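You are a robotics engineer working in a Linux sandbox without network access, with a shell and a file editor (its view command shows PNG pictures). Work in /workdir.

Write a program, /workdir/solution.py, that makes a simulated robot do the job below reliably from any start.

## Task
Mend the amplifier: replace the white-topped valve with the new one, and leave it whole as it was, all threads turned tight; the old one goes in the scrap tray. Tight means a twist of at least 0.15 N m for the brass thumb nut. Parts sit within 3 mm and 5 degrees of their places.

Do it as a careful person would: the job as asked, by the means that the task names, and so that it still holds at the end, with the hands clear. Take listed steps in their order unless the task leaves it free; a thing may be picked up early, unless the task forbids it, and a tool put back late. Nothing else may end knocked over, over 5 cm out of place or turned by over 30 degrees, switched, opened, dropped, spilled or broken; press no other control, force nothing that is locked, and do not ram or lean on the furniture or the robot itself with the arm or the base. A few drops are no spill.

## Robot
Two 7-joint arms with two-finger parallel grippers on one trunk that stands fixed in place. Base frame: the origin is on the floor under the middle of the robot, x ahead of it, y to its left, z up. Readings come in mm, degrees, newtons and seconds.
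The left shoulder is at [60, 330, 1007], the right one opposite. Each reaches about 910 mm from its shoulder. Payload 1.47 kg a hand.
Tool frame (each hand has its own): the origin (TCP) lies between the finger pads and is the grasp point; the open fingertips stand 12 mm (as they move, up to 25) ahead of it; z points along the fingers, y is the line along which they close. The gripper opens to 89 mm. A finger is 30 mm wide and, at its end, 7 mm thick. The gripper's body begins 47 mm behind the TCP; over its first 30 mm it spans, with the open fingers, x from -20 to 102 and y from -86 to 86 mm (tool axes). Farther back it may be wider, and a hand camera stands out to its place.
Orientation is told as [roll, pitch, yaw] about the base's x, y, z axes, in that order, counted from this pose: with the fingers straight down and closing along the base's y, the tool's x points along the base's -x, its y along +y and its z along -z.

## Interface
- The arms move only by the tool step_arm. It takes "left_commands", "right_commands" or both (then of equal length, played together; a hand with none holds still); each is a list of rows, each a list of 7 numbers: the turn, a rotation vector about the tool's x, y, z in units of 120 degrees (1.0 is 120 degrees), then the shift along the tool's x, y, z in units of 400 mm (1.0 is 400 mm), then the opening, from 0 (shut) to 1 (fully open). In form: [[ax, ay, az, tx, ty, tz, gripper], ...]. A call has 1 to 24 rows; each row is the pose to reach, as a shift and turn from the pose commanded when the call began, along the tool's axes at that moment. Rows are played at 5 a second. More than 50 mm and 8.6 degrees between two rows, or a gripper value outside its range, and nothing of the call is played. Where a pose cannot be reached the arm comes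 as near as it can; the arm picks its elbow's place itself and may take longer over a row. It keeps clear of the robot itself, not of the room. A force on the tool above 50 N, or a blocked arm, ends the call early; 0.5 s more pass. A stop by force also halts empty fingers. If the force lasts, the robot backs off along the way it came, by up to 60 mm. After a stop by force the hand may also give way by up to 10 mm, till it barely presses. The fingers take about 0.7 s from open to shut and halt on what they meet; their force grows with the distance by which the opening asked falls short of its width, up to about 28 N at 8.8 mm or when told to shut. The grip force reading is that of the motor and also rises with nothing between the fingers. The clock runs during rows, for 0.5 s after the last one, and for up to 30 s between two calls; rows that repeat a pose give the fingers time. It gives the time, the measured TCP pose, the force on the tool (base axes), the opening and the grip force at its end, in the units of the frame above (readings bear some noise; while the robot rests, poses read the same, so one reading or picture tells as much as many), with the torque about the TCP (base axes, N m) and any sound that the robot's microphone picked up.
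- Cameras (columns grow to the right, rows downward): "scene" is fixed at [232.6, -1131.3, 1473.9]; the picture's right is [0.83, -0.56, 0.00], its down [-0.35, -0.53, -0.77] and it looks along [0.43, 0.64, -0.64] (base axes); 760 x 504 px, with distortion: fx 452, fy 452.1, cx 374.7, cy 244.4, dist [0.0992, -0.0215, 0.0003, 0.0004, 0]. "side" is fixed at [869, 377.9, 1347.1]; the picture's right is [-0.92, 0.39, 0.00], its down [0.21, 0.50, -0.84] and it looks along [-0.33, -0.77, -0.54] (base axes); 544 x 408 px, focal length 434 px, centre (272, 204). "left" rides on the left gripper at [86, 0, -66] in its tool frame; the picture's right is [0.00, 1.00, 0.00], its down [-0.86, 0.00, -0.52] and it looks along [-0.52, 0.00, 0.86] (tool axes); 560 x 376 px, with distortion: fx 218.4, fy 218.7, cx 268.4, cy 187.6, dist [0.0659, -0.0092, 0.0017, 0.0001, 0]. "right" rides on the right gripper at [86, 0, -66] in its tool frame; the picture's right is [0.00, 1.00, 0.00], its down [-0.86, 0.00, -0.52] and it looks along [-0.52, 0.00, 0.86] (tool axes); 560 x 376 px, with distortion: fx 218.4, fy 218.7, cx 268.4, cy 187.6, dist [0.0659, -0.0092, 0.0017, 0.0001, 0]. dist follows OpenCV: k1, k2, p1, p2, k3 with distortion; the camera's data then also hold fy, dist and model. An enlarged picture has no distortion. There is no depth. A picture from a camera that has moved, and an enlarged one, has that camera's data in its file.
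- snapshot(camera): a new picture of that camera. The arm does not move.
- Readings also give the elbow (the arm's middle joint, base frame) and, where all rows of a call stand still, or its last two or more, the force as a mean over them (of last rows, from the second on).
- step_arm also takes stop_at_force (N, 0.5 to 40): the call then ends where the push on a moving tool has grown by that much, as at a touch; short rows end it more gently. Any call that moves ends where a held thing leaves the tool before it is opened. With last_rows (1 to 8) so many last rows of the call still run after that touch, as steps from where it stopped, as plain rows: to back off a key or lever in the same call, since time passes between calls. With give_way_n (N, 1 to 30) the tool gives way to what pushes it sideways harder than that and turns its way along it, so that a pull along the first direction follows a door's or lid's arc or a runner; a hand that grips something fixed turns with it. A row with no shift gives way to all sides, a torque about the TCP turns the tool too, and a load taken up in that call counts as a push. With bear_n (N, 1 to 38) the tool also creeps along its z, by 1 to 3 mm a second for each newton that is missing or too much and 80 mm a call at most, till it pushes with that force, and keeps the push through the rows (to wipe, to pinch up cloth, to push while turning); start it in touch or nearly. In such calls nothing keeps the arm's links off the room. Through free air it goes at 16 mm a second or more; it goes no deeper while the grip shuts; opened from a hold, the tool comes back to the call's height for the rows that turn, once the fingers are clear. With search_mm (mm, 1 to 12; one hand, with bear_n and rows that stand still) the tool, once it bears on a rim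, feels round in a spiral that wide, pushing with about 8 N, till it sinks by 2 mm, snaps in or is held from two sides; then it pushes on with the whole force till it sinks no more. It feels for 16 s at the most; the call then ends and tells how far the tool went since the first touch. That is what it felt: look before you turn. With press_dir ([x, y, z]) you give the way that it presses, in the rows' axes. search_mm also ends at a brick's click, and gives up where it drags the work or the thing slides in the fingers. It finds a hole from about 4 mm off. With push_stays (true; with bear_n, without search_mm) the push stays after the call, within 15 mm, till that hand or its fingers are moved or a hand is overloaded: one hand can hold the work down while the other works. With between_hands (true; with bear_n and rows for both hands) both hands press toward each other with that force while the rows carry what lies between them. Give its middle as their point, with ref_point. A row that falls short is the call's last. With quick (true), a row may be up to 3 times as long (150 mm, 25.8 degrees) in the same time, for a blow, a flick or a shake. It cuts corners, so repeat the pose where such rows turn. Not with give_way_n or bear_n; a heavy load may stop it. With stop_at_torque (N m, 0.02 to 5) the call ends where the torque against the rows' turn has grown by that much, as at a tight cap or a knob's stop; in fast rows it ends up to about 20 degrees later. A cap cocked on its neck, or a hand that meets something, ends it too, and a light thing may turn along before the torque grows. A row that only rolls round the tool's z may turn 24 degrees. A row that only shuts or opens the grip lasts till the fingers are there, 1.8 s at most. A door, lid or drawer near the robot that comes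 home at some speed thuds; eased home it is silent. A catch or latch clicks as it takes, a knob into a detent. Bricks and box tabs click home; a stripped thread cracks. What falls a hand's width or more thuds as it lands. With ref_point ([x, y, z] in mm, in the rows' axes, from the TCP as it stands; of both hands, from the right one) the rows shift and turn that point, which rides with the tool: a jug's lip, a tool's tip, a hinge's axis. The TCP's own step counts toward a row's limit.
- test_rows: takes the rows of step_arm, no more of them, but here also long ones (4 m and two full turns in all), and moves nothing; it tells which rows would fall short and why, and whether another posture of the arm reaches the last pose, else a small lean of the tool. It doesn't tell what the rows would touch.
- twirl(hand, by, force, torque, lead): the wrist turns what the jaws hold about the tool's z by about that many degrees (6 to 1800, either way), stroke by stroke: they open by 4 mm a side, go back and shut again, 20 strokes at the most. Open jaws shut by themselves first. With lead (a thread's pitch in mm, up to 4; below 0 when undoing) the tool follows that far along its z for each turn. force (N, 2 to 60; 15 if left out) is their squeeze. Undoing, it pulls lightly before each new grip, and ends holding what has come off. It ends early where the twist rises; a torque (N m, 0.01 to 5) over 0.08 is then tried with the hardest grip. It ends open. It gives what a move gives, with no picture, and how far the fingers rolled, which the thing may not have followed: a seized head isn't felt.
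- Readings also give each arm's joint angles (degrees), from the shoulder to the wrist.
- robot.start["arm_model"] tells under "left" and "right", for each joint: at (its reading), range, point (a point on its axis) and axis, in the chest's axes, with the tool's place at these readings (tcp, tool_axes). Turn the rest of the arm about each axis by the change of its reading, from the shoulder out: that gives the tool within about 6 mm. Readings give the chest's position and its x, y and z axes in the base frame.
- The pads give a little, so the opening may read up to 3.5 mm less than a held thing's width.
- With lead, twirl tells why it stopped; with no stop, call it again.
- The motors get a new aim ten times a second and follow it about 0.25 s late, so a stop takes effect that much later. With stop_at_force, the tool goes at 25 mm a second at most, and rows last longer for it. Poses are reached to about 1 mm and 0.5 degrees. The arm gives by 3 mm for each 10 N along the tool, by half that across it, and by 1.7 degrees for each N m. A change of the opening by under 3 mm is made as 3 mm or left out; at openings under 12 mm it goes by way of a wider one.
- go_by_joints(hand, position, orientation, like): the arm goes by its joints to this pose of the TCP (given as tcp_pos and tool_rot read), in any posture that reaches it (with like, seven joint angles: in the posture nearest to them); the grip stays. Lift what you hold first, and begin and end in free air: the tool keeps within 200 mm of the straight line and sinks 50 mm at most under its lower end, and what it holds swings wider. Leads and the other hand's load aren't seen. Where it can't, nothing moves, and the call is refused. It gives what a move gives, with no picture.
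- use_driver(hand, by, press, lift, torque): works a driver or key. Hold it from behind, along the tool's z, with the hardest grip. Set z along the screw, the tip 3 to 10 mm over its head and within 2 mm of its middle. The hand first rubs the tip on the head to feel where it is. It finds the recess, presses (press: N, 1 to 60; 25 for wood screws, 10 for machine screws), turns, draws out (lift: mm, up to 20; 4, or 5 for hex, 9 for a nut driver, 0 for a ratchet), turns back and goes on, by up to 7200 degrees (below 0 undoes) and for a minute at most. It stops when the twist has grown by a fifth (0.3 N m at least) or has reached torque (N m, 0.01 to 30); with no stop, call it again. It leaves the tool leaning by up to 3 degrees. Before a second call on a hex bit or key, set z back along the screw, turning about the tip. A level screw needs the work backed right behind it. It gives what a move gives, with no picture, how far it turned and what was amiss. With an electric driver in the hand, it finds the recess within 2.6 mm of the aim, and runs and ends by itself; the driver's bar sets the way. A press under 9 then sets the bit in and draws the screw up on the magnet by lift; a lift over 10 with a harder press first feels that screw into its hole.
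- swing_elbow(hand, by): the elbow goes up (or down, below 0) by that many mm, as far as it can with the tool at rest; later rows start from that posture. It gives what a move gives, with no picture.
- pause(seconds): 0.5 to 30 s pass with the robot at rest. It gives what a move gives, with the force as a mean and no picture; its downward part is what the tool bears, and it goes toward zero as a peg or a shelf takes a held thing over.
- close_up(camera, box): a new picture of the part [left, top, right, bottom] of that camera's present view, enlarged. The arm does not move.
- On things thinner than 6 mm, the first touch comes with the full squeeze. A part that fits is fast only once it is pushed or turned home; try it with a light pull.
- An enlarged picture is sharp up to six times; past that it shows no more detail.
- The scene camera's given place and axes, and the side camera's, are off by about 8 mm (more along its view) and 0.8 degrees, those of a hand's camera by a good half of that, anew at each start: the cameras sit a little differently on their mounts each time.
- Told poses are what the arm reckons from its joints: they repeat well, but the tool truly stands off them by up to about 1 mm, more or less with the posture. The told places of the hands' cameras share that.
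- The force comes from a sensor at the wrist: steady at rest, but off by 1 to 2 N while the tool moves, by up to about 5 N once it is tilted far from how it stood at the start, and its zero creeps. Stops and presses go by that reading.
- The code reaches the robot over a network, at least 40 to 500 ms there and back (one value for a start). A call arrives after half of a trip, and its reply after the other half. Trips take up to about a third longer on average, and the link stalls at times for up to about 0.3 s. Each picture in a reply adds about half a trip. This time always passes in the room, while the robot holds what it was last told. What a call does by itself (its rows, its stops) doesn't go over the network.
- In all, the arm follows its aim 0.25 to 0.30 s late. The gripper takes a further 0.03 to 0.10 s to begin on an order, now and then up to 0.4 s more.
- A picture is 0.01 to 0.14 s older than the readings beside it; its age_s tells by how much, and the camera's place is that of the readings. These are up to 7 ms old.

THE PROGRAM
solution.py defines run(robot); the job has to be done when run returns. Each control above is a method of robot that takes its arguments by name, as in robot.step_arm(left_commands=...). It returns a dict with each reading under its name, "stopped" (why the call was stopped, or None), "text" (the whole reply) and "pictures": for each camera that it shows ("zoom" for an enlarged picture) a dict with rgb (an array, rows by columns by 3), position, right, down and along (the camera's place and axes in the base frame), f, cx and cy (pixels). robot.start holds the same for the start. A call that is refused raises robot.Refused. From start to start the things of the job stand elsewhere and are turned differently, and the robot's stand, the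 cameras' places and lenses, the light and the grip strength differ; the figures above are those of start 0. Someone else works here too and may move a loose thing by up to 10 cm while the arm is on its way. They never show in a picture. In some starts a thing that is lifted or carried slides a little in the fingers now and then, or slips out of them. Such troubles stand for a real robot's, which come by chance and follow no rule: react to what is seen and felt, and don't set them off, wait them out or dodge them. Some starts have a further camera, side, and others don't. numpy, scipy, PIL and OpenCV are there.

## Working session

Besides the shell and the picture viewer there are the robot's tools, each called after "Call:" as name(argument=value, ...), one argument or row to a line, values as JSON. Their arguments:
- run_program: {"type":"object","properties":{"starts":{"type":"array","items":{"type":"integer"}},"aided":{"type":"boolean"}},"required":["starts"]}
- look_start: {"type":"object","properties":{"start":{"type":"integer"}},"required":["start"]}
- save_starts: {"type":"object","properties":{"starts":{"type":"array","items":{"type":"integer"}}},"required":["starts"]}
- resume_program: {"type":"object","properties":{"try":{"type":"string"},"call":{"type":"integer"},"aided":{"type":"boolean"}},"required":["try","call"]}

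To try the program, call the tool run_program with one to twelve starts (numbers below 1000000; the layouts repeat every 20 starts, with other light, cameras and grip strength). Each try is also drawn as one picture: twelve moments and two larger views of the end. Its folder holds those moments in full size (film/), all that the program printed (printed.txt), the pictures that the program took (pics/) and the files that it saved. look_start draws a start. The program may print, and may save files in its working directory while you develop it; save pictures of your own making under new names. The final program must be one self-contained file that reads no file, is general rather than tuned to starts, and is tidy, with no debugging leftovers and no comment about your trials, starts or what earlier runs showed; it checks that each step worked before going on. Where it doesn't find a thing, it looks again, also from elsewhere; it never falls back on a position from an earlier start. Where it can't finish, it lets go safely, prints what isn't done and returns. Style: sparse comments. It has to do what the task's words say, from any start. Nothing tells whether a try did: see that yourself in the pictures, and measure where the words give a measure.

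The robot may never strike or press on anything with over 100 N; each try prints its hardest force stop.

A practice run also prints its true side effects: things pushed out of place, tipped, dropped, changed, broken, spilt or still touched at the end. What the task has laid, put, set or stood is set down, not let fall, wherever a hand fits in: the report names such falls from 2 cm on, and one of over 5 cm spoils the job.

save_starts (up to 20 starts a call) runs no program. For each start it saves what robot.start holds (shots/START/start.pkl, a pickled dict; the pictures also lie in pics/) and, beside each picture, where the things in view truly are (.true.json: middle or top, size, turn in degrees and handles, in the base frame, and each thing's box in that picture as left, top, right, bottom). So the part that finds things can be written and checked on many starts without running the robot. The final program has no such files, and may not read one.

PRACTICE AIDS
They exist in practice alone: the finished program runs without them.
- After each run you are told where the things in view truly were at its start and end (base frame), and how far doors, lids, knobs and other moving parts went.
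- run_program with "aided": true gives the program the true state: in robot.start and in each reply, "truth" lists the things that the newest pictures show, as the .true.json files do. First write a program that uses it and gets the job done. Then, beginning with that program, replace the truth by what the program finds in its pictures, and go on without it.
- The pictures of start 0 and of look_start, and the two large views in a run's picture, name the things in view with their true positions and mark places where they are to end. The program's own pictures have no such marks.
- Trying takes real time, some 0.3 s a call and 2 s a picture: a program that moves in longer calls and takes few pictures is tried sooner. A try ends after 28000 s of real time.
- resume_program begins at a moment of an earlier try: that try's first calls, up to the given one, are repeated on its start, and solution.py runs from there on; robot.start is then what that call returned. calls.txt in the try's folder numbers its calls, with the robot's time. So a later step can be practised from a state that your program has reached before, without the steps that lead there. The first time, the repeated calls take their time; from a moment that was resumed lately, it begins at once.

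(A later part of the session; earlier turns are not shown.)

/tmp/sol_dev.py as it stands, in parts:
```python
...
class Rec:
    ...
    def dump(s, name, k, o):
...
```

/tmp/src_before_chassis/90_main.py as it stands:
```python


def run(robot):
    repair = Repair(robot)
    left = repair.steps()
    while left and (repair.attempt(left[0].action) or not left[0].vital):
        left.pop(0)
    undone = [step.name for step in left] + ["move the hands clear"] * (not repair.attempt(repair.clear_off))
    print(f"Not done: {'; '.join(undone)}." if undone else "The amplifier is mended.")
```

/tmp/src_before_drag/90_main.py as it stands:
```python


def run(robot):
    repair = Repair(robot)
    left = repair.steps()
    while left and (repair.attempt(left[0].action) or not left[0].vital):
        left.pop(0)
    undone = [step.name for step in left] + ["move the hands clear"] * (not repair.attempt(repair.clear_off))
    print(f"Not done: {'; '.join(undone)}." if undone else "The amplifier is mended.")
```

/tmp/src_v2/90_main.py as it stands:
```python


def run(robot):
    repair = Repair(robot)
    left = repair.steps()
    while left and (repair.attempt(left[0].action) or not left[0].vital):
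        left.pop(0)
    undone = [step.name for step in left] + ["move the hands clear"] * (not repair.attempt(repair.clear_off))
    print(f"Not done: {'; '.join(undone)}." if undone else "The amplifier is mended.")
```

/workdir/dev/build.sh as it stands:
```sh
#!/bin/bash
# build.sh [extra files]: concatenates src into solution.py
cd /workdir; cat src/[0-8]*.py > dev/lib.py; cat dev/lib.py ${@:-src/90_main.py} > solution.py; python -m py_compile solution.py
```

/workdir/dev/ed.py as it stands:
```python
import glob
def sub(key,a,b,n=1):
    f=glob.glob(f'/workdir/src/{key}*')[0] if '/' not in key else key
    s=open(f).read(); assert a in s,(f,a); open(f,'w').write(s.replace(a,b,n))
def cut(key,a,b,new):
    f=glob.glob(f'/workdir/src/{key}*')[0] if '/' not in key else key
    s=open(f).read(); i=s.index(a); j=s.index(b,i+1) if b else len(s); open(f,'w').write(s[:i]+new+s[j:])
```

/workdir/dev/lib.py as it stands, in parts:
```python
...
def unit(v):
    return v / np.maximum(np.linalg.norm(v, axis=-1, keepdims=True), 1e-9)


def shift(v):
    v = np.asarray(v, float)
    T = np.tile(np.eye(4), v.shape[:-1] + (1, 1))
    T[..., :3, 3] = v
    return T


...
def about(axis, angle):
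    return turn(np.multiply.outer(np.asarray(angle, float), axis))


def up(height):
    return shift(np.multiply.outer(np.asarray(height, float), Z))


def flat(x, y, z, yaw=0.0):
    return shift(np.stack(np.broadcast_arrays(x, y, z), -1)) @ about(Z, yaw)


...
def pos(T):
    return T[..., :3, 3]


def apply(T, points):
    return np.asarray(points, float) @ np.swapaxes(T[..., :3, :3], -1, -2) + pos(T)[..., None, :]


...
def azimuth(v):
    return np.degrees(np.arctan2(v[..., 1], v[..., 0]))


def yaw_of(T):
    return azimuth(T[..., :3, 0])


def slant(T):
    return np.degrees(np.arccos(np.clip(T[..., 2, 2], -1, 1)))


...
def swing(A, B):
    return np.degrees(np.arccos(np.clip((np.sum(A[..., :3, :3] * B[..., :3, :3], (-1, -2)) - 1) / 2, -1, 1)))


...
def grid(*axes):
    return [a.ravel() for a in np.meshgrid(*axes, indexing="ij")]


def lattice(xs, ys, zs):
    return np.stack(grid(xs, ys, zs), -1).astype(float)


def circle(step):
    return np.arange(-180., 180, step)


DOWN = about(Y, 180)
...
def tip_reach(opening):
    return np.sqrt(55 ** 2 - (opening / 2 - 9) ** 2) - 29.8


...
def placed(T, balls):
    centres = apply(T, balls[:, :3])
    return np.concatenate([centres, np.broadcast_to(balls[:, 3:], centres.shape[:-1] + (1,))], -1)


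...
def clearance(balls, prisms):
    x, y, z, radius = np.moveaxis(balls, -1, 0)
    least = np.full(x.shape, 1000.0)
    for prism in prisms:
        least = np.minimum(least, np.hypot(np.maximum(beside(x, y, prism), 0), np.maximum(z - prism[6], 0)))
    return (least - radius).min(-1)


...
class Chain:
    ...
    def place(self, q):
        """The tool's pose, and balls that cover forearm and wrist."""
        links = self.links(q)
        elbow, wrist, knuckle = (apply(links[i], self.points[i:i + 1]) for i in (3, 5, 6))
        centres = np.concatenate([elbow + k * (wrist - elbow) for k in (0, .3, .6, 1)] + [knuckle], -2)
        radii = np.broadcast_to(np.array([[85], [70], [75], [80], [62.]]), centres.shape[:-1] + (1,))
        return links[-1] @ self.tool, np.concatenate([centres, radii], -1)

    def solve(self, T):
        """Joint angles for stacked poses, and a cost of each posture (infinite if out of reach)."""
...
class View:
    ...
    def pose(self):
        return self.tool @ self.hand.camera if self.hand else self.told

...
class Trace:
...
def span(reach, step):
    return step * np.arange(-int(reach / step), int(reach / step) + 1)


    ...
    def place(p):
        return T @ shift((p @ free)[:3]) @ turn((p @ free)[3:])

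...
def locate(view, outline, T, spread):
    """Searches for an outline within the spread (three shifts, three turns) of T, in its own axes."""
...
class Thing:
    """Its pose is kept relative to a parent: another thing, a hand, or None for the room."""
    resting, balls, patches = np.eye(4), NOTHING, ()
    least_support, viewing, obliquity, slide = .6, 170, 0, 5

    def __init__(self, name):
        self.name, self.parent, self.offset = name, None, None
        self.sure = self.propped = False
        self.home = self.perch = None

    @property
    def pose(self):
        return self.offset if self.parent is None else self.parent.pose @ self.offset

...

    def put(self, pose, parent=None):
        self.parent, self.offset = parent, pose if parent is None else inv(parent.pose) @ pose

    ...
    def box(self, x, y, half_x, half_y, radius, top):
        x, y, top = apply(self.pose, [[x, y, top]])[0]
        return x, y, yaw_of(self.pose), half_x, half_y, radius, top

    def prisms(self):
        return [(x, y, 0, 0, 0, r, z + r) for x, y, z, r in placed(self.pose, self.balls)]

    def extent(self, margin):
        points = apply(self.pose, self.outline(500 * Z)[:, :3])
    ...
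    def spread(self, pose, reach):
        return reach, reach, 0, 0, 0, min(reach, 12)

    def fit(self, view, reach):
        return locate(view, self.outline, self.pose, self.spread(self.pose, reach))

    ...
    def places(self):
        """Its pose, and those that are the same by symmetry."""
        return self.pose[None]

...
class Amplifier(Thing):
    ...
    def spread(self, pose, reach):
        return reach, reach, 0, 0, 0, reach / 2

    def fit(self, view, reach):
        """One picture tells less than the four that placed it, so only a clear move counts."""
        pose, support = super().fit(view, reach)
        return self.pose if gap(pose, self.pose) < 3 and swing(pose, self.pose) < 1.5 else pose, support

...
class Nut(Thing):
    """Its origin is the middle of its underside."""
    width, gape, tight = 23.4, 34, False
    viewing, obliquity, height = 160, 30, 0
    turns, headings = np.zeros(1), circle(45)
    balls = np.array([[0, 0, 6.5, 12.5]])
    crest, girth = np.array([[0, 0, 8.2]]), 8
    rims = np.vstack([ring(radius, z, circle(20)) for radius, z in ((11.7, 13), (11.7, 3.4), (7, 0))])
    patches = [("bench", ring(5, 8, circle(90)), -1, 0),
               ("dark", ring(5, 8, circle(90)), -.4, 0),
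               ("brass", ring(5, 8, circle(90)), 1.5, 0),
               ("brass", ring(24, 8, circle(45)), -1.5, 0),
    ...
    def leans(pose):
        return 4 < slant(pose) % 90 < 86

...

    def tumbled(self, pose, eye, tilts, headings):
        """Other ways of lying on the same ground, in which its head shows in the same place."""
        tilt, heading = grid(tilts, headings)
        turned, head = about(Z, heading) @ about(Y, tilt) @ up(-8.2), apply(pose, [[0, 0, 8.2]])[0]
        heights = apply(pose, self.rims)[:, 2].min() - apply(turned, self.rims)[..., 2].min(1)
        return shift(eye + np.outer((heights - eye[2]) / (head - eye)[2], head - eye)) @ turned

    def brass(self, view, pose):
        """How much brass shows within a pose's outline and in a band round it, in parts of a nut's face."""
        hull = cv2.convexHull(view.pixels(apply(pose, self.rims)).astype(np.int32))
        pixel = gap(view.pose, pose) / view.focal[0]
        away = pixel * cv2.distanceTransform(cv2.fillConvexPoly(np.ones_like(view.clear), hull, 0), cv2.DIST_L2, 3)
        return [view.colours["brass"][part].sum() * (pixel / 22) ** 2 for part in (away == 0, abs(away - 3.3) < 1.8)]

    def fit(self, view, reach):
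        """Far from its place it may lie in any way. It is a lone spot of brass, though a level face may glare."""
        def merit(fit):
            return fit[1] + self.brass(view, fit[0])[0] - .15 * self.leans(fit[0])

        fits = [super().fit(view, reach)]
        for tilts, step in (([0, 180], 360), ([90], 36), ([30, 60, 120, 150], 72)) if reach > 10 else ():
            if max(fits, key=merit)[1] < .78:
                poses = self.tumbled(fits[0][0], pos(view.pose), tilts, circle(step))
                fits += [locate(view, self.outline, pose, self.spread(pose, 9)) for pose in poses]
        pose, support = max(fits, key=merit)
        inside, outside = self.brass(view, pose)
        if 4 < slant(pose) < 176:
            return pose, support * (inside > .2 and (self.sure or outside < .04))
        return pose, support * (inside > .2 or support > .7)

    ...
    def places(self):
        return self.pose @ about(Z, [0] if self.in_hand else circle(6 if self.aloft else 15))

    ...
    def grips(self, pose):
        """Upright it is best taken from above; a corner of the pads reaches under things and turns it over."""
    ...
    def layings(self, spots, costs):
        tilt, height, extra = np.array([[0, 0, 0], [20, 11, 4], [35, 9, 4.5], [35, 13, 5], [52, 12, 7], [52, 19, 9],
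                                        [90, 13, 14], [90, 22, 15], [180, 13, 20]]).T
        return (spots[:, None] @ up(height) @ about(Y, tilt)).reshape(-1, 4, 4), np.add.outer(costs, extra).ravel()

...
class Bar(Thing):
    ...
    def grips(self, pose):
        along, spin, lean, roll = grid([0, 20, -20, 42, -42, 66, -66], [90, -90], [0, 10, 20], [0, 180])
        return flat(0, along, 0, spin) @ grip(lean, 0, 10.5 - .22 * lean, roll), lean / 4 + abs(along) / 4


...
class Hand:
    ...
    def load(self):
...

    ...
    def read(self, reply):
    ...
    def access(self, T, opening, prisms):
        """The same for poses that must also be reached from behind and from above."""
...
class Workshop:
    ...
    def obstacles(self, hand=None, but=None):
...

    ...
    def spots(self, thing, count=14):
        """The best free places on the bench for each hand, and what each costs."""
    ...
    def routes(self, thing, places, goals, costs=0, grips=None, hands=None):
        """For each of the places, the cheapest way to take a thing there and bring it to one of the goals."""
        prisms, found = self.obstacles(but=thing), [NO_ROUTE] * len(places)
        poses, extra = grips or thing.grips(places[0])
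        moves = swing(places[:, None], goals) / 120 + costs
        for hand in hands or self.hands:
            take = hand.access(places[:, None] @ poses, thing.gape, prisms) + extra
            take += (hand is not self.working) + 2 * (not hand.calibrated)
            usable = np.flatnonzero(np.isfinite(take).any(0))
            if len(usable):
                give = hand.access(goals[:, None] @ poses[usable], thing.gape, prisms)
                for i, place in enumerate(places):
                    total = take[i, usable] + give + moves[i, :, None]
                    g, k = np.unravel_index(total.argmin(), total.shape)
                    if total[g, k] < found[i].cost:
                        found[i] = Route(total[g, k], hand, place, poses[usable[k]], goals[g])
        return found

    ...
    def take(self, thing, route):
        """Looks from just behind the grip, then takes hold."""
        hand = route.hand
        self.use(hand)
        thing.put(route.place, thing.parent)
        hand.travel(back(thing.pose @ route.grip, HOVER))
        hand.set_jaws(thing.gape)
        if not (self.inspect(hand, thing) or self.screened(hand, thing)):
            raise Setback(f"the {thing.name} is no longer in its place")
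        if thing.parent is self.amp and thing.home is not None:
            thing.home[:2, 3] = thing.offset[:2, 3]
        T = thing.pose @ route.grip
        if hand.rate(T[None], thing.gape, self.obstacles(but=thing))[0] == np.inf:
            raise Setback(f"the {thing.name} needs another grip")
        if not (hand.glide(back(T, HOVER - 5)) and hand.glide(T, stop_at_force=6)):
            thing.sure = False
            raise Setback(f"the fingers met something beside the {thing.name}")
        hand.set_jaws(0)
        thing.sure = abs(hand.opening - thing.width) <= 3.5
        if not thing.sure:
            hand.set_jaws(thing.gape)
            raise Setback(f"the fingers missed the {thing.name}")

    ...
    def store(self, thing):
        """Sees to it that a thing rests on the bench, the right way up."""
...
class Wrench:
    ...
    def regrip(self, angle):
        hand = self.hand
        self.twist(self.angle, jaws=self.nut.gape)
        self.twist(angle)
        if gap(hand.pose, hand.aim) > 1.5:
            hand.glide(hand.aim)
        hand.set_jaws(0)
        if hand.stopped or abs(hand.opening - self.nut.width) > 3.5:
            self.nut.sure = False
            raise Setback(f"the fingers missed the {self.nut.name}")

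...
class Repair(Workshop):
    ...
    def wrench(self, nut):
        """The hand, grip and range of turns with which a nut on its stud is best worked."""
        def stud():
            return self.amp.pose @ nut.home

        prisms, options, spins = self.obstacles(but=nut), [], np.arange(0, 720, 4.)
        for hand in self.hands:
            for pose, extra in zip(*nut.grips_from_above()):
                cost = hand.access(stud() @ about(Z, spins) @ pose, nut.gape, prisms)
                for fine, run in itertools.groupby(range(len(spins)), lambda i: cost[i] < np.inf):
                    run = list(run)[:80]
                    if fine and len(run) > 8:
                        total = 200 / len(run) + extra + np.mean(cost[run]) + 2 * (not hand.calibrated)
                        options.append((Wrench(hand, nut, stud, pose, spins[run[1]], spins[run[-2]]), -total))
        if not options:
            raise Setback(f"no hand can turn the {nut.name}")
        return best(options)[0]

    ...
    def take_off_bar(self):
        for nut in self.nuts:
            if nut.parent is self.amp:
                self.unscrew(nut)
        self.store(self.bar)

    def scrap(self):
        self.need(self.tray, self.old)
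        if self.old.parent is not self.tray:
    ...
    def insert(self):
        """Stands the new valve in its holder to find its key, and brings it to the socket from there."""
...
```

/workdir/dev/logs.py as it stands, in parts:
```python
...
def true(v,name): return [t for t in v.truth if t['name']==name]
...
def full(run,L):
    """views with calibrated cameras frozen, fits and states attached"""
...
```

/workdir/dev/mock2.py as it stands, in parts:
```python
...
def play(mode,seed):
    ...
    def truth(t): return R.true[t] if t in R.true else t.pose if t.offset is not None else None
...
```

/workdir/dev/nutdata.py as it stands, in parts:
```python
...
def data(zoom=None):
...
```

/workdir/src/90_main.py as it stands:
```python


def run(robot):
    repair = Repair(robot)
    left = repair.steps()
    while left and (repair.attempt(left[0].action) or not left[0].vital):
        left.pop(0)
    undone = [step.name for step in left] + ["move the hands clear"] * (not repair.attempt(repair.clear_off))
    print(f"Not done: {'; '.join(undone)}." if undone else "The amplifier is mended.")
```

View /workdir/dev/a.png

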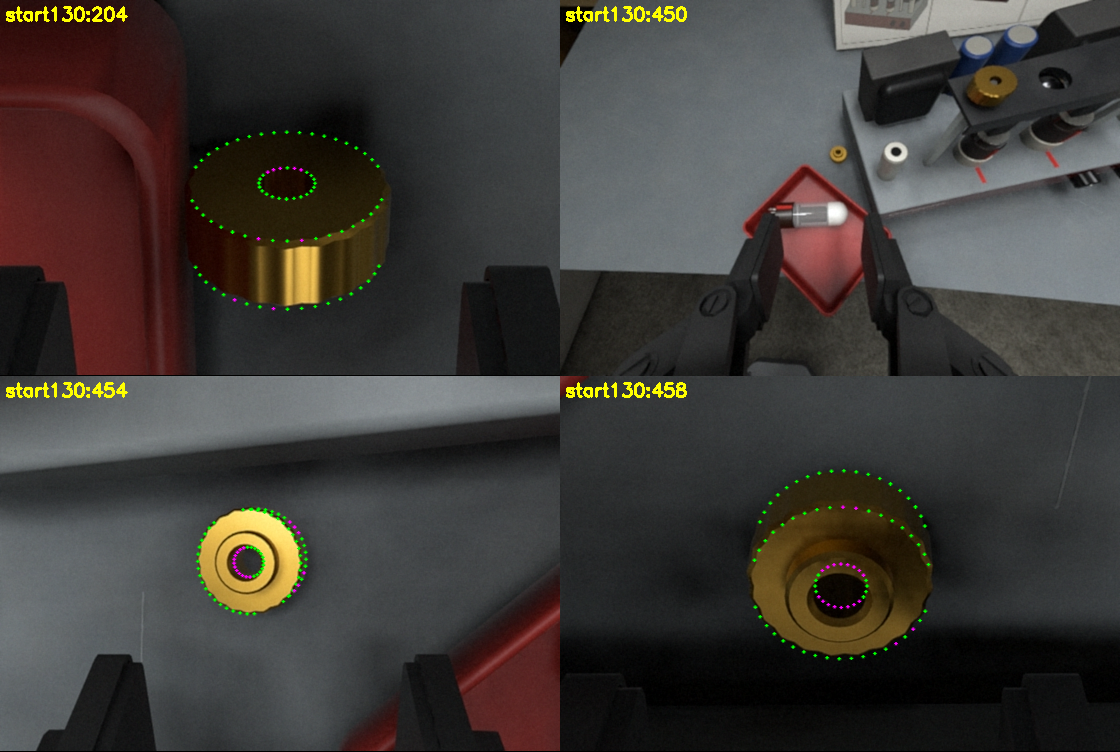

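```bash
cd /workdir && cat dev/mock.py; ps aux | grep mock2 | head -3; tail -n 2 /tmp/m_shift_1.txt /tmp/m_shift_2.txt | cut -c1-200
```

```text
"""kinematic mock: checks logic and planning, not vision"""
import sys,time,pickle,traceback; sys.path.insert(0,'/workdir/dev')
import numpy as np, lib as L; from lib import *
LAY=pickle.load(open('/workdir/dev/lay2.pkl','rb'))
def stack():
    f=sys._getframe(1); o=[]
    while f: o.append(f.f_code.co_name); f=f.f_back
    return o
class Mock:
    class Refused(Exception): pass
    def __init__(s,n):
        s.start=pickle.load(open(f'/workdir/shots/{n%20}/start.pkl','rb')); s.o={k:v for k,v in s.start.items() if k!='pictures'}; s.n=0; s.turned=0; s.hook=lambda *a:None; s.log=[]
    def put(s,h,T,q=None):
        H=s.H[h]
        if q is None:
            q,c=H.chain.solve(T[None]); q=q[0]
            if c[0]==np.inf: s.log.append('unreach@'+'<'.join(stack()[4:7]))
        s.o[h+'_tcp_pos']=pos(T).tolist(); s.o[h+'_tool_rot']=Rotation.from_matrix((T@DOWN)[:3,:3]).as_euler('xyz',degrees=True).tolist(); s.o[h+'_joint angles']=list(q); s.T[h]=T
    def go_by_joints(s,hand,position,orientation,like):
        T=shift(position); T[:3,:3]=Rotation.from_euler('xyz',orientation,degrees=True).as_matrix()@DOWN[:3,:3]; s.put(hand,T,like); s.n+=1
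        return s.reply(hand,None)
    def reply(s,h,stopped):
        return dict(s.o,stopped=s.hook(s,h,stack()) or stopped,text='heard: snap' if 'press_home' in stack() else '')
    def step_arm(s,**k):
        h='left' if 'left_commands' in k else 'right'; rows=np.array(k[h+'_commands']); st=stack(); s.n+=1; stopped=None
        d=np.diff(np.vstack([np.zeros(7),rows]),axis=0)
        assert len(rows)<=24 and np.linalg.norm(d[:,3:6],axis=1).max()*400<=50 and rows[:,6].max()<=1, st
        for a,b in zip(np.vstack([np.zeros(7),rows]),rows):
            v=rotvec(inv(turn(a[:3]*120))@turn(b[:3]*120)); assert np.linalg.norm(v)<=8.6 or (np.linalg.norm(v[:2])<.7 and abs(v[2])<=24),(v,st)
        r=rows[-1]; T=s.T[h]@shift(r[3:6]*400)@turn(r[:3]*120); s.o[h+'_wrist_torque']=[0,0,.3*('tighten' in st)]
        if 'stop_at_force' in k:
            if 'undo' in st:
                s.turned+=1
                if 'unscrew' not in st or s.turned%3: T,stopped=s.T[h],'force'
            elif 'lay' in st and k['stop_at_force']==3: T,stopped=up(16)@T,'force'
            elif 'drag' in st and k['stop_at_force']==3: T,stopped=up(6)@T,'force'
            elif 'touch' in st and k['stop_at_force']==4: T,stopped=up(7)@T,'force'
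            
        if 'stop_at_torque' in k and min(n.height for n in s.w.nuts if gap(n.pose,T)<60)<.3: stopped='torque'; T=s.T[h]@shift(rows[2,3:6]*400)@turn(rows[2,:3]*120)
        s.put(h,T)
        if r[6]>0: s.o[h+'_opening']=r[6]*JAWS
        elif 'drag' in st: s.o[h+'_opening']=0
        elif s.H[h].jaws>0: s.o[h+'_opening']=min((t for t in s.w.things if hasattr(t,'width') and t.offset is not None),key=lambda t:gap(t.pose@up(10*isinstance(t,Nut)),T@up(15))).width
        return s.reply(h,stopped)
    def picture(s,c):
        p=dict(s.start['pictures'][c]); p['rgb']=p['rgb']*0; s.n+=1
        if c in s.T:
            C=s.T[c]@CAMERA; p.update(position=pos(C),right=C[:3,0],down=C[:3,1],along=C[:3,2])
        return p
    def snapshot(s,camera): return dict(pictures={camera:s.picture(camera)})
    def close_up(s,camera,box): return dict(pictures=dict(zoom=s.picture(camera)))
real_seek,real_over=L.seek,L.overhead
def setup(n):
    R=Mock(n); w=Repair(R); R.w=w; R.H={h.name:h for h in w.hands}; R.T={h.name:h.pose for h in w.hands}; l=LAY[n%20]
    F=lambda p,d=0:flat(p[0],p[1],BENCH,p[2]+d)
    R.true={w.amp:F(l['amp'],-90),w.tray:F(l['tray'],90),w.holder:F(l['holder']),w.new:F(l['new'],-90)@w.new.resting}
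    def seek(views,patches,yaws,*a,**k):
        for t,T in R.true.items():
            if t.patches is patches: return itertools.repeat((flat(*pos(T)[:2],BENCH,azimuth(T[:3,2]) if isinstance(t,Valve) else yaw_of(T)),.9))
        return real_seek(views,patches,yaws,*a,**k)
    L.seek=seek; L.overhead=lambda views,*a,**k:real_over([v for v in views if v.rgb.any()],*a,**k)
    def fit(t,v,reach):
        if t in R.true and t.parent is None:
            return (R.true[t],.9) if gap(R.true[t],t.pose)<reach+8 else (t.pose,.1)
        return t.pose,.9
    Thing.fit=Nut.fit=Valve.fit=fit; Valve.stripe=lambda t,v:0. if t.keyed or abs(wrap(yaw_of(t.pose)-yaw_of(w.amp.pose)))<5 or getattr(t,'seen',0) else setattr(t,'seen',1) or 37.*n%360
    def cal(s,h,*a):
        s.switch(h); h.held or h.set_jaws(JAWS); p=apply(s.amp.pose,[[0,0,110]])[0]
        assert sum(h.face(p,230,25,azimuth(p-h.chain.shoulder)+d) for d in(-120,-40,40,120))>2
        h.calibrated=s.amp.sure=True; s.amp.put(R.true[s.amp]); return True
    Workshop.calibrate=cal; Repair.whiteness=lambda s,k:k[1,3]
    lift=Workshop.lift
    def lift2(h,t,*a): R.true.pop(t,None); R.log.append('%s%s%.0f'%(t.name[0],h.name[0].upper(),slant(inv(inv(t.pose)@h.pose)@DOWN))); lift(w,h,t,*a)
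    w.lift=lift2
    return R,w
def go(n,prep=None):
    R,w=setup(n); t0=time.time()
    if prep: prep(R,w)
    try:
        for name,step,vital in w.steps()+[Step('clear',w.clear_off)]:
            if not w.attempt(step) and vital: raise Setback()
        res='ok'
    except Setback as e: res='FAILED %s: %s'%(name,e)
    except Exception: res='CRASH '+name+traceback.format_exc()[-700:]
    print(n,res,R.n,'calls %.0fs'%(time.time()-t0),*R.log,flush=True)
if __name__=='__main__':
    for n in sys.argv[1:] or range(20): go(int(n))
agent    15161  0.0  0.0   4320  2692 ?        S    12:12   0:00 grep mock2
==> /tmp/m_shift_1.txt <==
shift 118 L18 ok 329 40s unreach@cal<find<need nR65 fR0 sR0 bR0 oL20 nR0 bR0 sR0 fR0  
shift 119 L19 ok 327 45s nR90 fR0 sR0 bR0 oL30 nR0 bR0 sR0 fR0  

==> /tmp/m_shift_2.txt <==
shift 163 L3 ok 320 39s unreach@cal<find<need nR35 fR0 sR0 bR0 oR10 nR0 bR0 sR0 fR0  
shift 164 L4 ok 341 46s unreach@cal<find<need nR65 fR0 sL0 bR0 oL10 nR0 bR0 sL0 fR0  
```

```bash
cd /workdir && pkill -f mock2.py; cat dev/logs.py dev/nutdata.py dev/mk_nut.py; cat runs/04*/trace.txt runs/03*/trace.txt | grep -A1 "set_jaws<take" | grep -v "^--" | awk '/set_jaws<take/{o=$NF; getline; if ($0 ~ /lift|twist/) print int(o*2)/2}' | sort -n | uniq -c | tr '\n' ';'
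```

```text
import pickle,glob,cv2,numpy as np
def load(run,pics=True):
    d=sorted(glob.glob(f'/workdir/runs/{run}'))[0]; out=[]
    with open(d+'/log.pkl','rb') as f:
        while True:
            try: r=pickle.load(f)
            except Exception: break
            if pics:
                for p in r[3]['pictures'].values(): p['rgb']=cv2.imdecode(p['rgb'],1)
            out.append(r)
    return out
class Fake:
    def __init__(s,L): s.camera=L.CAMERA; s.pose=None; s.opening=88.8; s.offsets=[]; s.calibrated=False; s.load=L.NOTHING
def views(run,L):
    """list of (n,view,cam,kind,stack,tag,truth)"""
    H={h:Fake(L) for h in('left','right')}; out=[]; truth=None
    for n,name,k,o,st,tag in load(run):
        for h in H:
            if h+'_tcp_pos' in o:
                T=L.shift(o[h+'_tcp_pos']); T[:3,:3]=L.Rotation.from_euler('xyz',o[h+'_tool_rot'],degrees=True).as_matrix()@L.DOWN[:3,:3]; H[h].pose=T; H[h].opening=o[h+'_opening']; H[h].name=h
        truth=o.get('truth') or truth
        for c,p in o['pictures'].items():
            cam=k.get('camera',c); v=L.View(p,H.get(cam)); v.n,v.cam,v.kind,v.stack,v.tag,v.truth=n,cam,c,st,tag,truth
            out.append(v)
    return out
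def true(v,name): return [t for t in v.truth if t['name']==name]
def sheet(ims,cols,name='a'):
    h=max(i.shape[0] for i in ims); w=max(i.shape[1] for i in ims); out=np.zeros((h*-(-len(ims)//cols),w*cols,3),np.uint8)
    for i,im in enumerate(ims):
        if im.ndim==2: im=np.dstack([im]*3)
        out[i//cols*h:i//cols*h+im.shape[0],i%cols*w:i%cols*w+im.shape[1]]=np.clip(im,0,255)
    cv2.imwrite(f'/workdir/dev/{name}.png',out[...,::-1])
def draw(v,L,outline,T,k=2,crop=None):
    t=L.Trace(v,outline,T); t.match(T,.8); im=cv2.resize(v.rgb,None,fx=k,fy=k,interpolation=cv2.INTER_CUBIC); uv=(t.pixels(T)+.5)*k-.5
    for p,w,m in zip(uv,t.weight,t.misses(T)): cv2.circle(im,tuple(np.round(p*8).astype(int)),9,(0,255,0) if w>.3 and abs(m)<.6 else (255,0,255),-1,cv2.LINE_AA,3)
    if crop:
        c=np.clip((uv.min(0)+uv.max(0))/2,np.array(crop)/2,np.array(im.shape[1::-1])-np.array(crop)/2).astype(int); im=im[max(c[1]-crop[1]//2,0):c[1]+crop[1]//2,max(c[0]-crop[0]//2,0):c[0]+crop[0]//2]
    return im

def start_views(s,L):
    import json
    d=pickle.load(open(f'/workdir/shots/{s}/start.pkl','rb')); out=[]; T={}
    for f in glob.glob(f'/workdir/shots/{s}/pics/*.true.json'):
        for t in json.load(open(f))['things']: T[(t['name'],tuple(t.get('centre',t.get('top'))))]=t
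    for c,p in d['pictures'].items():
        h=None
        if c in('left','right'):
            h=Fake(L); h.pose=L.shift(d[c+'_tcp_pos']); h.pose[:3,:3]=L.Rotation.from_euler('xyz',d[c+'_tool_rot'],degrees=True).as_matrix()@L.DOWN[:3,:3]
        v=L.View(p,h); v.cam=c; v.truth=list(T.values()); out.append(v)
    return out

def full(run,L):
    """views with calibrated cameras frozen, fits and states attached"""
    H={h:Fake(L) for h in('left','right')}; out=[]; truth=None; amp=None; fits=[]
    for n,name,k,o,st,tag in load(run):
        if name=='cal': H[o['hand']].camera=o['camera']; H[o['hand']].calibrated=True; amp=o['amp']
        if name=='fit' and out: out[-1].fits.append(o)
        if name=='state': state=o
        for h in H:
            if h+'_tcp_pos' in o:
                T=L.shift(o[h+'_tcp_pos']); T[:3,:3]=L.Rotation.from_euler('xyz',o[h+'_tool_rot'],degrees=True).as_matrix()@L.DOWN[:3,:3]; H[h].pose=T; H[h].opening=o[h+'_opening']; H[h].name=h
        truth=o.get('truth') or truth
        for c,p in o['pictures'].items():
            cam=k.get('camera',c); v=L.View(p,H.get(cam)); v.n,v.cam,v.kind,v.stack,v.tag,v.truth,v.amp,v.fits=n,cam,c,st,tag,truth,amp,[]
            v.tcp=H[cam].pose if cam in H else None
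            out.append(v)
    return out
import sys; sys.path.insert(0,'/workdir/dev')
from logs import *; import lib as L; from lib import *
np.set_printoptions(precision=2,suppress=True,linewidth=170)
def data(zoom=None):
    out=[]
    for o in pickle.load(open('/workdir/dev/nut.pkl','rb')):
        if zoom is not None and (o['kind']=='zoom')!=zoom: continue
        T=o['pose']; v=View(dict(rgb=cv2.imdecode(o['rgb'],1),f=o['focal'][0],fy=o['focal'][1],cx=o['centre'][0],cy=o['centre'][1],dist=o['dist'],position=pos(T),right=T[:3,0],down=T[:3,1],along=T[:3,2]))
        v.clear=cv2.imdecode(o['clear'],0)
        for k in('run','n','kind','cam','stack','truth','amp','fits','tag'): setattr(v,k,o[k])
        v.nuts=true(v,'brass thumb nut'); out.append(v)
    return out
def crop(v,p,mm=30,size=96):
    uv=v.pixels(np.array([p],float))[0]; r=mm*v.focal[0]/((np.array(p)-pos(v.pose))@v.pose[:3,2]); k=size/2/r
    return cv2.warpAffine(v.rgb,np.array([[k,0,size/2-k*uv[0]],[0,k,size/2-k*uv[1]]]),(size,size),flags=cv2.INTER_CUBIC)
"""collects wide views and close-ups that show loose nuts, with the truth"""
import sys; sys.path.insert(0,'dev')
from logs import *; import lib as L; from lib import *
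import os
out=[]
for d in sorted(glob.glob('runs/0[23]*')):
    run=os.path.basename(d)
    if not os.path.exists(d+'/log.pkl') or run<'020': continue
    if 'nut' not in ''.join(l for l in open(d+'/trace.txt') if 'SETBACK' in l): continue
    for v in full(run,L):
        if v.truth and v.amp is not None and ('search' in v.stack or 'recognise' in v.stack or 'lookouts' in v.stack):
            out.append(dict(run=run,n=v.n,kind=v.kind,cam=v.cam,stack=v.stack,rgb=cv2.imencode('.png',v.rgb)[1],clear=cv2.imencode('.png',v.clear)[1],pose=v.pose,focal=v.focal,centre=v.centre,dist=v.dist,truth=v.truth,amp=v.amp,fits=v.fits,tag=v.tag))
pickle.dump(out,open('dev/nut.pkl','wb'))
import collections
print(collections.Counter((o['run'],o['kind']=='zoom') for o in out))
     29 22.5;     49 23;     66 23.5;     41 24;      1 25.5;      2 26.5;      2 27.5;     40 28;    101 28.5;      3 30.5;      3 31;      1 31.5;     55 38.5;     45 39;
```

```bash
cd /workdir && cat > dev/mk_flip.py <<'E'
"""close-ups of loose nuts that lie flat, with the truth"""
import sys; sys.path.insert(0,'dev')
from logs import *; import lib as L; from lib import *
import os
out=[]
for d in sorted(glob.glob('runs/0[234]*')):
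    run=os.path.basename(d)
    if not os.path.exists(d+'/log.pkl') or run<'020': continue
    tr=open(d+'/trace.txt').read()
    if not any(l.startswith('# fit') and 'nut' in l and '/180' in l.split('tilt')[-1] for l in tr.split('\n')) and run<'041': continue
    for v in full(run,L):
        f=[f for f in v.fits if 'nut' in f['thing']]
        if not(v.truth and f and v.kind=='zoom'): continue
        p=apply(f[0]['pose'],[[0,0,6.5]])[0]; c=[t for t in true(v,'brass thumb nut') if np.linalg.norm(p-t['centre'])<9 and t['tilt'] in (0,1,179,180) and t['centre'][2]<860]
        if c: out.append(dict(run=run,n=v.n,kind=v.kind,cam=v.cam,stack=v.stack,rgb=cv2.imencode('.png',v.rgb)[1],clear=cv2.imencode('.png',v.clear)[1],pose=v.pose,focal=v.focal,centre=v.centre,dist=v.dist,truth=c,amp=v.amp,fits=f,tag=v.tag))
pickle.dump(out,open('dev/flip.pkl','wb'))
import collections
print(collections.Counter(o['truth'][0]['tilt'] for o in out))
E
sed -i "s#def data(zoom=None):#def data(zoom=None,name='nut'):#; s#open('/workdir/dev/nut.pkl','rb')#open(f'/workdir/dev/{name}.pkl','rb')#" dev/nutdata.py
time python -W ignore dev/mk_flip.py
cat > dev/t_flip.py <<'E'
import sys; sys.path.insert(0,'dev')
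from nutdata import *
N=Nut('n'); rows=[]
for v in data(name='flip'):
    t=v.truth[0]; x,y,z=t['centre']; base=flat(x,y,z-6.2); s=[]
    for T in (base,base@up(13)@DOWN):
        P,sup=locate(v,N.outline,T,(5,5,0,0,0,0)); s+= [sup,N.brass(v,P)[0]]
    ob=np.degrees(np.arccos(unit(pos(v.pose)-t['centre'])[2]))
    rows.append((t['tilt']>90,ob,*s,v.run,v.n,[x for x in v.stack if x in('take','lay','recognise')][:1]))
for flip in (0,1):
    r=sorted([x for x in rows if x[0]==flip],key=lambda x:(x[2]+x[3]-x[4]-x[5])*(-1 if flip else 1))
    print('flip',flip,len(r))
    for x in r[:40 if flip else 14]: print('  ob %.0f up %.2f+%.2f down %.2f+%.2f'%x[1:6],*x[6:])
E
time python -W ignore dev/t_flip.py
```

```text
Counter({0: 129, 180: 18})
flip 0 129
  ob 67 up 0.82+0.75 down 0.61+0.70 043_start133 173 ['lay']
  ob 68 up 0.88+0.73 down 0.47+0.59 037_start114 460 ['lay']
  ob 35 up 0.85+0.77 down 0.42+0.65 043_start130 434 ['take']
  ob 31 up 0.87+0.90 down 0.49+0.73 041_start116 112 ['lay']
  ob 22 up 0.96+0.67 down 0.55+0.53 043_start131 160 ['lay']
  ob 32 up 0.82+1.01 down 0.46+0.81 043_start132 154 ['lay']
  ob 32 up 0.85+1.01 down 0.48+0.81 043_start132 295 ['take']
  ob 32 up 0.95+0.97 down 0.53+0.82 041_start123 321 ['take']
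  ob 33 up 0.91+0.96 down 0.47+0.82 043_start133 125 ['lay']
  ob 22 up 0.96+0.88 down 0.54+0.69 043_start131 355 ['take']
  ob 30 up 0.94+0.97 down 0.48+0.82 037_start108 281 ['recognise']
  ob 19 up 0.96+0.96 down 0.51+0.80 023_start58 357 ['lay']
  ob 32 up 0.89+0.96 down 0.42+0.82 043_start139 103 ['lay']
  ob 32 up 0.95+0.96 down 0.47+0.82 043_start139 152 ['lay']
flip 1 18
  ob 16 up 0.83+0.91 down 0.79+0.78 037_start114 448 ['take']
  ob 16 up 0.80+0.91 down 0.78+0.78 037_start114 417 ['take']
  ob 13 up 0.77+0.85 down 0.78+0.71 043_start130 469 ['recognise']
  ob 12 up 0.73+0.92 down 0.78+0.77 043_start130 454 ['recognise']
  ob 14 up 0.52+0.37 down 0.53+0.31 037_start115 423 ['take']
  ob 31 up 0.72+0.95 down 0.82+0.83 022_start38 109 ['recognise']
  ob 6 up 0.76+0.18 down 0.81+0.14 037_start115 404 ['take']
  ob 9 up 0.76+0.09 down 0.79+0.08 037_start114 332 ['recognise']
  ob 24 up 0.78+0.93 down 0.93+0.81 023_start58 330 ['take']
  ob 14 up 0.46+0.34 down 0.56+0.29 037_start115 410 ['take']
  ob 29 up 0.72+0.94 down 0.89+0.83 037_start115 296 ['recognise']
  ob 32 up 0.71+0.93 down 0.93+0.80 043_start130 474 ['take']
  ob 32 up 0.68+0.92 down 0.90+0.79 043_start130 458 ['take']
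  ob 31 up 0.71+0.93 down 0.92+0.83 037_start115 417 ['recognise']
  ob 32 up 0.64+0.87 down 0.85+0.76 037_start114 412 ['lay']
  ob 31 up 0.64+0.91 down 0.88+0.79 023_start58 325 ['recognise']
  ob 33 up 0.24+0.16 down 0.41+0.14 037_start114 400 ['take']
  ob 45 up 0.56+0.81 down 0.83+0.74 037_start114 444 ['lay']
real	0m14.556s
user	0m13.255s
sys	0m1.446s

real	0m32.106s
user	0m24.065s
sys	0m8.232s
```

```bash
cd /workdir && python - <<'E'
import sys; sys.path.insert(0,'dev')
from ed import *
cut('40', "    def tumbled(self, pose, eye, tilts, headings):", "    def brass(", '''    def tumbled(self, view, pose, tilts, headings):
        """Fits of other ways of lying on the same ground, in which its head shows in the same place."""
        tilt, heading = grid(tilts, headings)
        turned, head = about(Z, heading) @ about(Y, tilt) @ up(-8.2), apply(pose, [[0, 0, 8.2]])[0]
        heights = apply(pose, self.rims)[:, 2].min() - apply(turned, self.rims)[..., 2].min(1)
        ray = head - pos(view.pose)
        poses = shift(head + np.outer((heights - head[2]) / ray[2], ray)) @ turned
        return [locate(view, self.outline, pose, self.spread(pose, 9)) for pose in poses]

''')
cut('40', '''        """Far from its place it may lie in any way. It is a lone''', "        pose, support = max(fits, key=merit)", '''        """Loose, it may lie in any way. It is a lone spot of brass, though a level face may glare."""
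        def merit(fit):
            collar = slant(fit[0]) > 176  # upside down, it also shows the edges of an upright nut
            return fit[1] + self.brass(view, fit[0])[0] - .15 * self.leans(fit[0]) + .22 * collar

        fits = [super().fit(view, reach)]
        if self.parent is None:
            fits += self.tumbled(view, fits[0][0], [tilt for tilt in (0, 180) if abs(tilt - slant(self.pose)) > 4], [0])
        for tilts, step in (([90], 36), ([30, 60, 120, 150], 72)):
            if reach > 10 and max(fits, key=merit)[1] < .78:
                fits += self.tumbled(view, fits[0][0], tilts, circle(step))
''')
E
cp dev/lib.py /tmp/lib_old.py; dev/build.sh
cat > dev/mk_all.py <<'E'
"""all close-ups in which a nut was fitted, in runs with a nut setback"""
import sys; sys.path.insert(0,'dev')
from logs import *; import lib as L; from lib import *
import os
out=[]
for d in sorted(glob.glob('runs/0[234]*')):
    run=os.path.basename(d)
    if not os.path.exists(d+'/log.pkl') or run<'020': continue
    if 'nut' not in ''.join(l for l in open(d+'/trace.txt') if 'SETBACK' in l): continue
    for v in full(run,L):
        f=[f for f in v.fits if 'nut' in f['thing']]
        if v.truth and f and v.kind=='zoom' and pos(f[0]['prior'])[2]<880:
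            out.append(dict(run=run,n=v.n,kind=v.kind,cam=v.cam,stack=v.stack,rgb=cv2.imencode('.png',v.rgb)[1],clear=cv2.imencode('.png',v.clear)[1],pose=v.pose,focal=v.focal,centre=v.centre,dist=v.dist,truth=v.truth,amp=v.amp,fits=f,tag=v.tag))
pickle.dump(out,open('dev/allnut.pkl','wb')); print(len(out))
E
python -W ignore dev/mk_all.py
cat > dev/t_allnut.py <<'E'
import sys,time; sys.path.insert(0,'dev'); sys.path.insert(0,'/tmp')
from nutdata import *
M=__import__(sys.argv[1]); res=[]
for v in data(name='allnut'):
    f=v.fits[0]; N=M.Nut('n'); N.put(f['prior']); N.sure=f['reach'] in (7,20); t0=time.time()
    P,s=N.fit(v,f['reach'])
    if f['reach']==14: N.put(P); P,s=N.fit(v,3)
    p=apply(P,[[0,0,6.5]])[0]; c=min(v.nuts,key=lambda t:np.linalg.norm(p-t['centre']),default=None)
    d=np.linalg.norm(p-c['centre']) if c else 99; near=c and np.linalg.norm((pos(f['prior'])-c['centre'])[:2])<f['reach']+8
    verdict='miss' if s<=.6 and near else 'none' if s<=.6 else 'ok' if d<4 and abs(slant(P)-c['tilt'])<16 else 'WRONG'
    res.append((v.run,v.n,f['reach'],verdict,round(s,2),round(slant(P)),c and c['tilt'],round(d,1),round(time.time()-t0,1)))
pickle.dump(res,open(f'/tmp/res_{sys.argv[1]}.pkl','wb')); import collections; print(sys.argv[1],collections.Counter(r[3] for r in res),sum(r[-1] for r in res))
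E
export OMP_NUM_THREADS=1 OPENBLAS_NUM_THREADS=1; (timeout 1500 python -W ignore dev/t_allnut.py lib_old > /tmp/o1.txt 2>&1 &); timeout 540 python -W ignore dev/t_allnut.py lib; cat /tmp/o1.txt
```

```text
226
```

```bash
cd /workdir && export OMP_NUM_THREADS=1 OPENBLAS_NUM_THREADS=1; cat /tmp/o1.txt; (timeout 2500 python -W ignore dev/t_allnut.py lib > /tmp/o2.txt 2>&1 &); sleep 5; python - <<'E'
import sys; sys.path.insert(0,'dev')
from ed import *
# nothing but the thing between the jaws
sub('40', '''    def prisms(self):
        return ([self.box(x, 0, 0, 68, 3, 31) for x in (-53.5, 53.5)]
                + [self.box(0, y, 53, 0, 3, 31) for y in (-68.5, 68.5)] + [self.box(0, 0, 55, 70, 0, 4)])
''', '''    def walls(self):
        return ([self.box(x, 0, 0, 68, 3, 31) for x in (-53.5, 53.5)]
                + [self.box(0, y, 53, 0, 3, 31) for y in (-68.5, 68.5)])

    def prisms(self):
        return self.walls() + [self.box(0, 0, 55, 70, 0, 4)]

    def pinched(self, T, opening):
        """Whether a wall would stand between the jaws in these tool poses."""
        jaws = lattice(span(14, 7), span(opening / 2, 4), [tip_reach(opening) - 3, 0])
        return clearance(placed(T, np.c_[jaws, np.full(len(jaws), 3)]), self.walls()) < 0
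''')
sub('60', '''        moves = swing(places[:, None], goals) / 120 + costs
        for hand in hands or self.hands:
''', '''        moves = swing(places[:, None], goals) / 120 + costs
        extra = np.where(self.tray.pinched(places[:, None] @ poses, thing.gape), np.inf, extra)
        for hand in hands or self.hands:
''')
sub('60', "        thing.sure = abs(hand.opening - thing.width) <= 3.5\n", "        thing.sure = thing.fills(hand.opening)\n")
sub('70', "        if hand.stopped or abs(hand.opening - self.nut.width) > 3.5:", "        if hand.stopped or not self.nut.fills(hand.opening):")
sub('40', "    least_support, viewing, obliquity, slide = .6, 170, 0, 5\n", "    least_support, viewing, obliquity, slide, leeway = .6, 170, 0, 5, 3.5\n")
sub('40', "    def put(self, pose, parent=None):", '''    def fills(self, opening):
        return -3.5 < opening - self.width < self.leeway

    def put(self, pose, parent=None):''')
sub('40', "    width, gape, tight = 23.4, 34, False\n", "    width, leeway, gape, tight = 23.4, 1.9, 34, False\n")
# nuts are stored where the same grip gets them back
sub('40', '''        tilt, height, extra = np.array([[0, 0, 0], [20, 11, 4], [35, 9, 4.5], [35, 13, 5], [52, 12, 7], [52, 19, 9],
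                                        [90, 13, 14], [90, 22, 15], [180, 13, 20]]).T
''', '''        tilt, height, extra = np.array([[0, 0, 0], [20, 11, 10], [35, 9, 10.5], [35, 13, 11], [52, 12, 13],
                                        [52, 19, 15], [90, 13, 20], [90, 22, 21], [180, 13, 26]]).T
''')
sub('70', '''        self.store(self.bar)

    def scrap''', '''        self.store(self.bar)
        self.reserved = []

    def scrap''')
sub('70', '''                cost = hand.access(stud() @ about(Z, spins) @ pose, nut.gape, prisms)
''', '''                cost = hand.access(stud() @ about(Z, spins) @ pose, nut.gape, prisms)
                extra += min(hand.access(nut.places() @ pose, nut.gape, prisms).min(), 12) * nut.stored
''')
E
grep -n "width" src/*.py | grep -v "30_view\|32_edges"; cat runs/0[234]*/trace.txt | grep "set_jaws<regrip" | sed -E 's/.* o ([0-9.]+).*/\1/' | awk '{print int($1*2)/2}' | sort -n | uniq -c | tr '\n' ';'
```

```text
src/20_arm.py:26:    """Level distance from a prism: (x, y, yaw, half length, half width, corner radius, top)."""
src/40_things.py:35:        return -3.5 < opening - self.width < self.leeway
src/40_things.py:198:    width, leeway, gape, tight = 23.4, 1.9, 34, False
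src/40_things.py:311:    width, gape = 39, 58
src/40_things.py:346:    width, gape, slide = 29.5, 43, 10
src/50_hand.py:21:        return abs(self.opening - self.held.width) < 5
src/50_hand.py:45:            for T, width in zip(poses[first:first + 24], jaws[first:]):
src/50_hand.py:49:                rows.append([float(x) for x in (*last / 120, *pos(step) / 400, width / JAWS)])
src/50_hand.py:51:            self.jaws = width
src/50_hand.py:71:    def set_jaws(self, width):
src/50_hand.py:72:        self.play([self.aim] * 2, width)
      1 13.5;    284 22.5;    733 23;    940 23.5;    286 24;
```

```bash
cd /workdir && python - <<'E'
import sys; sys.path.insert(0,'dev')
from ed import *
sub('70', '''                extra += min(hand.access(nut.places() @ pose, nut.gape, prisms).min(), 12) * nut.stored
''', '')
E
dev/build.sh; sleep 420; cat /tmp/o1.txt /tmp/o2.txt
```

```text
lib_old Counter({'ok': 127, 'none': 79, 'WRONG': 12, 'miss': 8}) 988.8
```

```bash
cd /workdir && export OMP_NUM_THREADS=1 OPENBLAS_NUM_THREADS=1; cat > /tmp/t1.py <<'E'
import sys; sys.path.insert(0,'/workdir/dev')
import mock2; from mock2 import *
def steps(w): 
    print({t.name:(np.round(pos(T)[:2]).tolist(),round(float(azimuth(T[:3,2]) if isinstance(t,Valve) else yaw_of(T)))) for t,T in w.robot.true.items()}); return []
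Repair.steps=steps
for s in (110,149,153): play('shift',s)
E
python -W ignore /tmp/t1.py; time python -W ignore dev/mock2.py shift 153 154;  python -W ignore dev/mock2.py plain 13 14; cat /tmp/o2.txt
```

```text
shift 110 L10 ok 0 0s  {"er': ([729.0, -366.0], -158), 'scrap tray': ([637.0, 30.0], -23), 'valve holder': ([723.0, -595.0], -101), 'new valve': ([700.0, -695.0], 53)}": 1}
shift 149 L9 ok 0 0s  {"er': ([559.0, -423.0], 149), 'scrap tray': ([948.0, -95.0], -18), 'valve holder': ([394.0, -618.0], -136), 'new valve': ([453.0, -735.0], 19)}": 1}
shift 153 L13 ok 0 0s  {"er': ([707.0, -163.0], -179), 'scrap tray': ([741.0, 230.0], 25), 'valve holder': ([677.0, -390.0], -105), 'new valve': ([796.0, -420.0], 52)}": 1}
shift 153 L13 ok 367 48s nR130 nR65 fR0 sR0 bR0 oL30 nR0 bR0 sR20 sR0 fR0  
plain 13 L13 ok 352 43s nR110 nR65 fR0 sR0 bR0 oL30 nR0 bR0 sR0 fR0  
real	0m48.722s
user	0m46.387s
sys	0m1.812s
```

```bash
cd /workdir && export OMP_NUM_THREADS=1 OPENBLAS_NUM_THREADS=1; cat > /tmp/t1.py <<'E'
import sys; sys.path.insert(0,'/workdir/dev')
import mock2; from mock2 import *
np.set_printoptions(precision=1,suppress=True,linewidth=170)
def drag(w,t):
    h=w.hands[1]; poses,extra=t.grips(t.pose); T=t.pose@poses
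    q,c=h.chain.solve(T); a=h.access(T,t.gape,w.obstacles(but=t))
    print('pose',pos(t.pose),'leaflet',pos(w.leaflet.pose),yaw_of(w.leaflet.pose),file=sys.stderr)
    print('ik',np.isfinite(c).reshape(8,-1).sum(1),'access',np.isfinite(a).reshape(8,-1).sum(1),file=sys.stderr)
    s,c=w.spots(t); print('spots',np.unique(np.round(pos(s)[:,:2]),axis=0).tolist(),file=sys.stderr)
    sys.exit()
Workshop.drag=drag
play('shift',110)
E
python -W ignore /tmp/t1.py; cat /tmp/o2.txt
```

```text
pose [ 700.3 -695.1  755.3] leaflet [ 970. -400.  740.] -176.0
ik [0 0 0 0 0 0 0 0] access [0 0 0 0 0 0 0 0]
spots [[620.0, -800.0], [620.0, -760.0], [620.0, -680.0], [620.0, -640.0], [620.0, -600.0], [620.0, -560.0], [620.0, -520.0], [620.0, -140.0], [640.0, -720.0], [640.0, 200.0], [660.0, -780.0], [660.0, -120.0], [680.0, -160.0], [680.0, -120.0], [680.0, 140.0], [680.0, 180.0], [680.0, 220.0], [700.0, -120.0], [720.0, -100.0], [720.0, -80.0], [720.0, 120.0], [720.0, 160.0], [720.0, 200.0], [720.0, 240.0], [740.0, -120.0], [760.0, 140.0], [760.0, 180.0], [760.0, 220.0]]
```

```bash
cd /workdir && cat runs/0[2-4]*/printed.txt | grep "Setback" | sort | uniq -c | sort -rn | head -40; cat /tmp/o2.txt; grep -l "new valve is no longer\|missed the new valve" runs/*/printed.txt
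```

```text
     57 Setback: the second nut could not be laid on the bench
     46 Setback: the first nut could not be laid on the bench
     19 Setback: the right hand did not get where it was sent
     18 Setback: no hand can bring the second nut where it belongs
     14 Setback: the old valve was not found
     12 Setback: there is no free way for the right hand
     12 Setback: the second nut is no longer in its place
     11 Setback: the first nut was not carried safely
     10 Setback: the amplifier was not recognised
      9 Setback: no hand can bring the bar where it belongs
      8 Setback: the stripe on the new valve was not seen
      8 Setback: the bar is no longer in its place
      7 Setback: the bar was not found
      6 Setback: the second nut slipped out of the fingers
      6 Setback: the first nut slipped out of the fingers
      6 Setback: the first nut is no longer in its place
      6 Setback: the bar slipped out of the fingers
      6 Setback: the bar could not be laid on the bench
      6 Setback: the amplifier was not found
      4 Setback: the second nut was not carried safely
      4 Setback: the new valve was not carried safely
      4 Setback: the fingers met something beside the first nut
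      4 Setback: no hand can bring the new valve where it belongs
      3 Setback: the old valve is no longer in its place
      3 Setback: the new valve sits askew
      3 Setback: the new valve did not snap into its socket
      3 Setback: the first nut needs another grip
      3 Setback: the fingers missed the second nut
      3 Setback: the fingers met something beside the second nut
      3 Setback: the bar was not carried safely
      2 Setback: the second nut needs another grip
      2 Setback: the scrap tray was not in its place
      2 Setback: the scrap tray is no longer in its place
      2 Setback: the left hand did not get where it was sent
      2 Setback: the fingers met something beside the bar
      2 Setback: the bar did not come down on its place
      1 Setback: the valve holder was not in its place
      1 Setback: the valve holder was not found
      1 Setback: the socket was not in its place
      1 Setback: the second nut did not come down on its place
runs/013_start11/printed.txt
runs/013_start7/printed.txt
runs/021_start28/printed.txt
runs/025_start52/printed.txt
```

```bash
cd /workdir && sleep 200; cat /tmp/o2.txt; python - <<'E'
import pickle
a=pickle.load(open('/tmp/res_lib_old.pkl','rb')); b=pickle.load(open('/tmp/res_lib.pkl','rb'))
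for x,y in zip(a,b):
    if x[3]!=y[3] or y[3] in('WRONG','miss'): print(x,y[3:])
E
```

```text
Traceback (most recent call last):
  File "<stdin>", line 2, in <module>
FileNotFoundError: [Errno 2] No such file or directory: '/tmp/res_lib.pkl'
```

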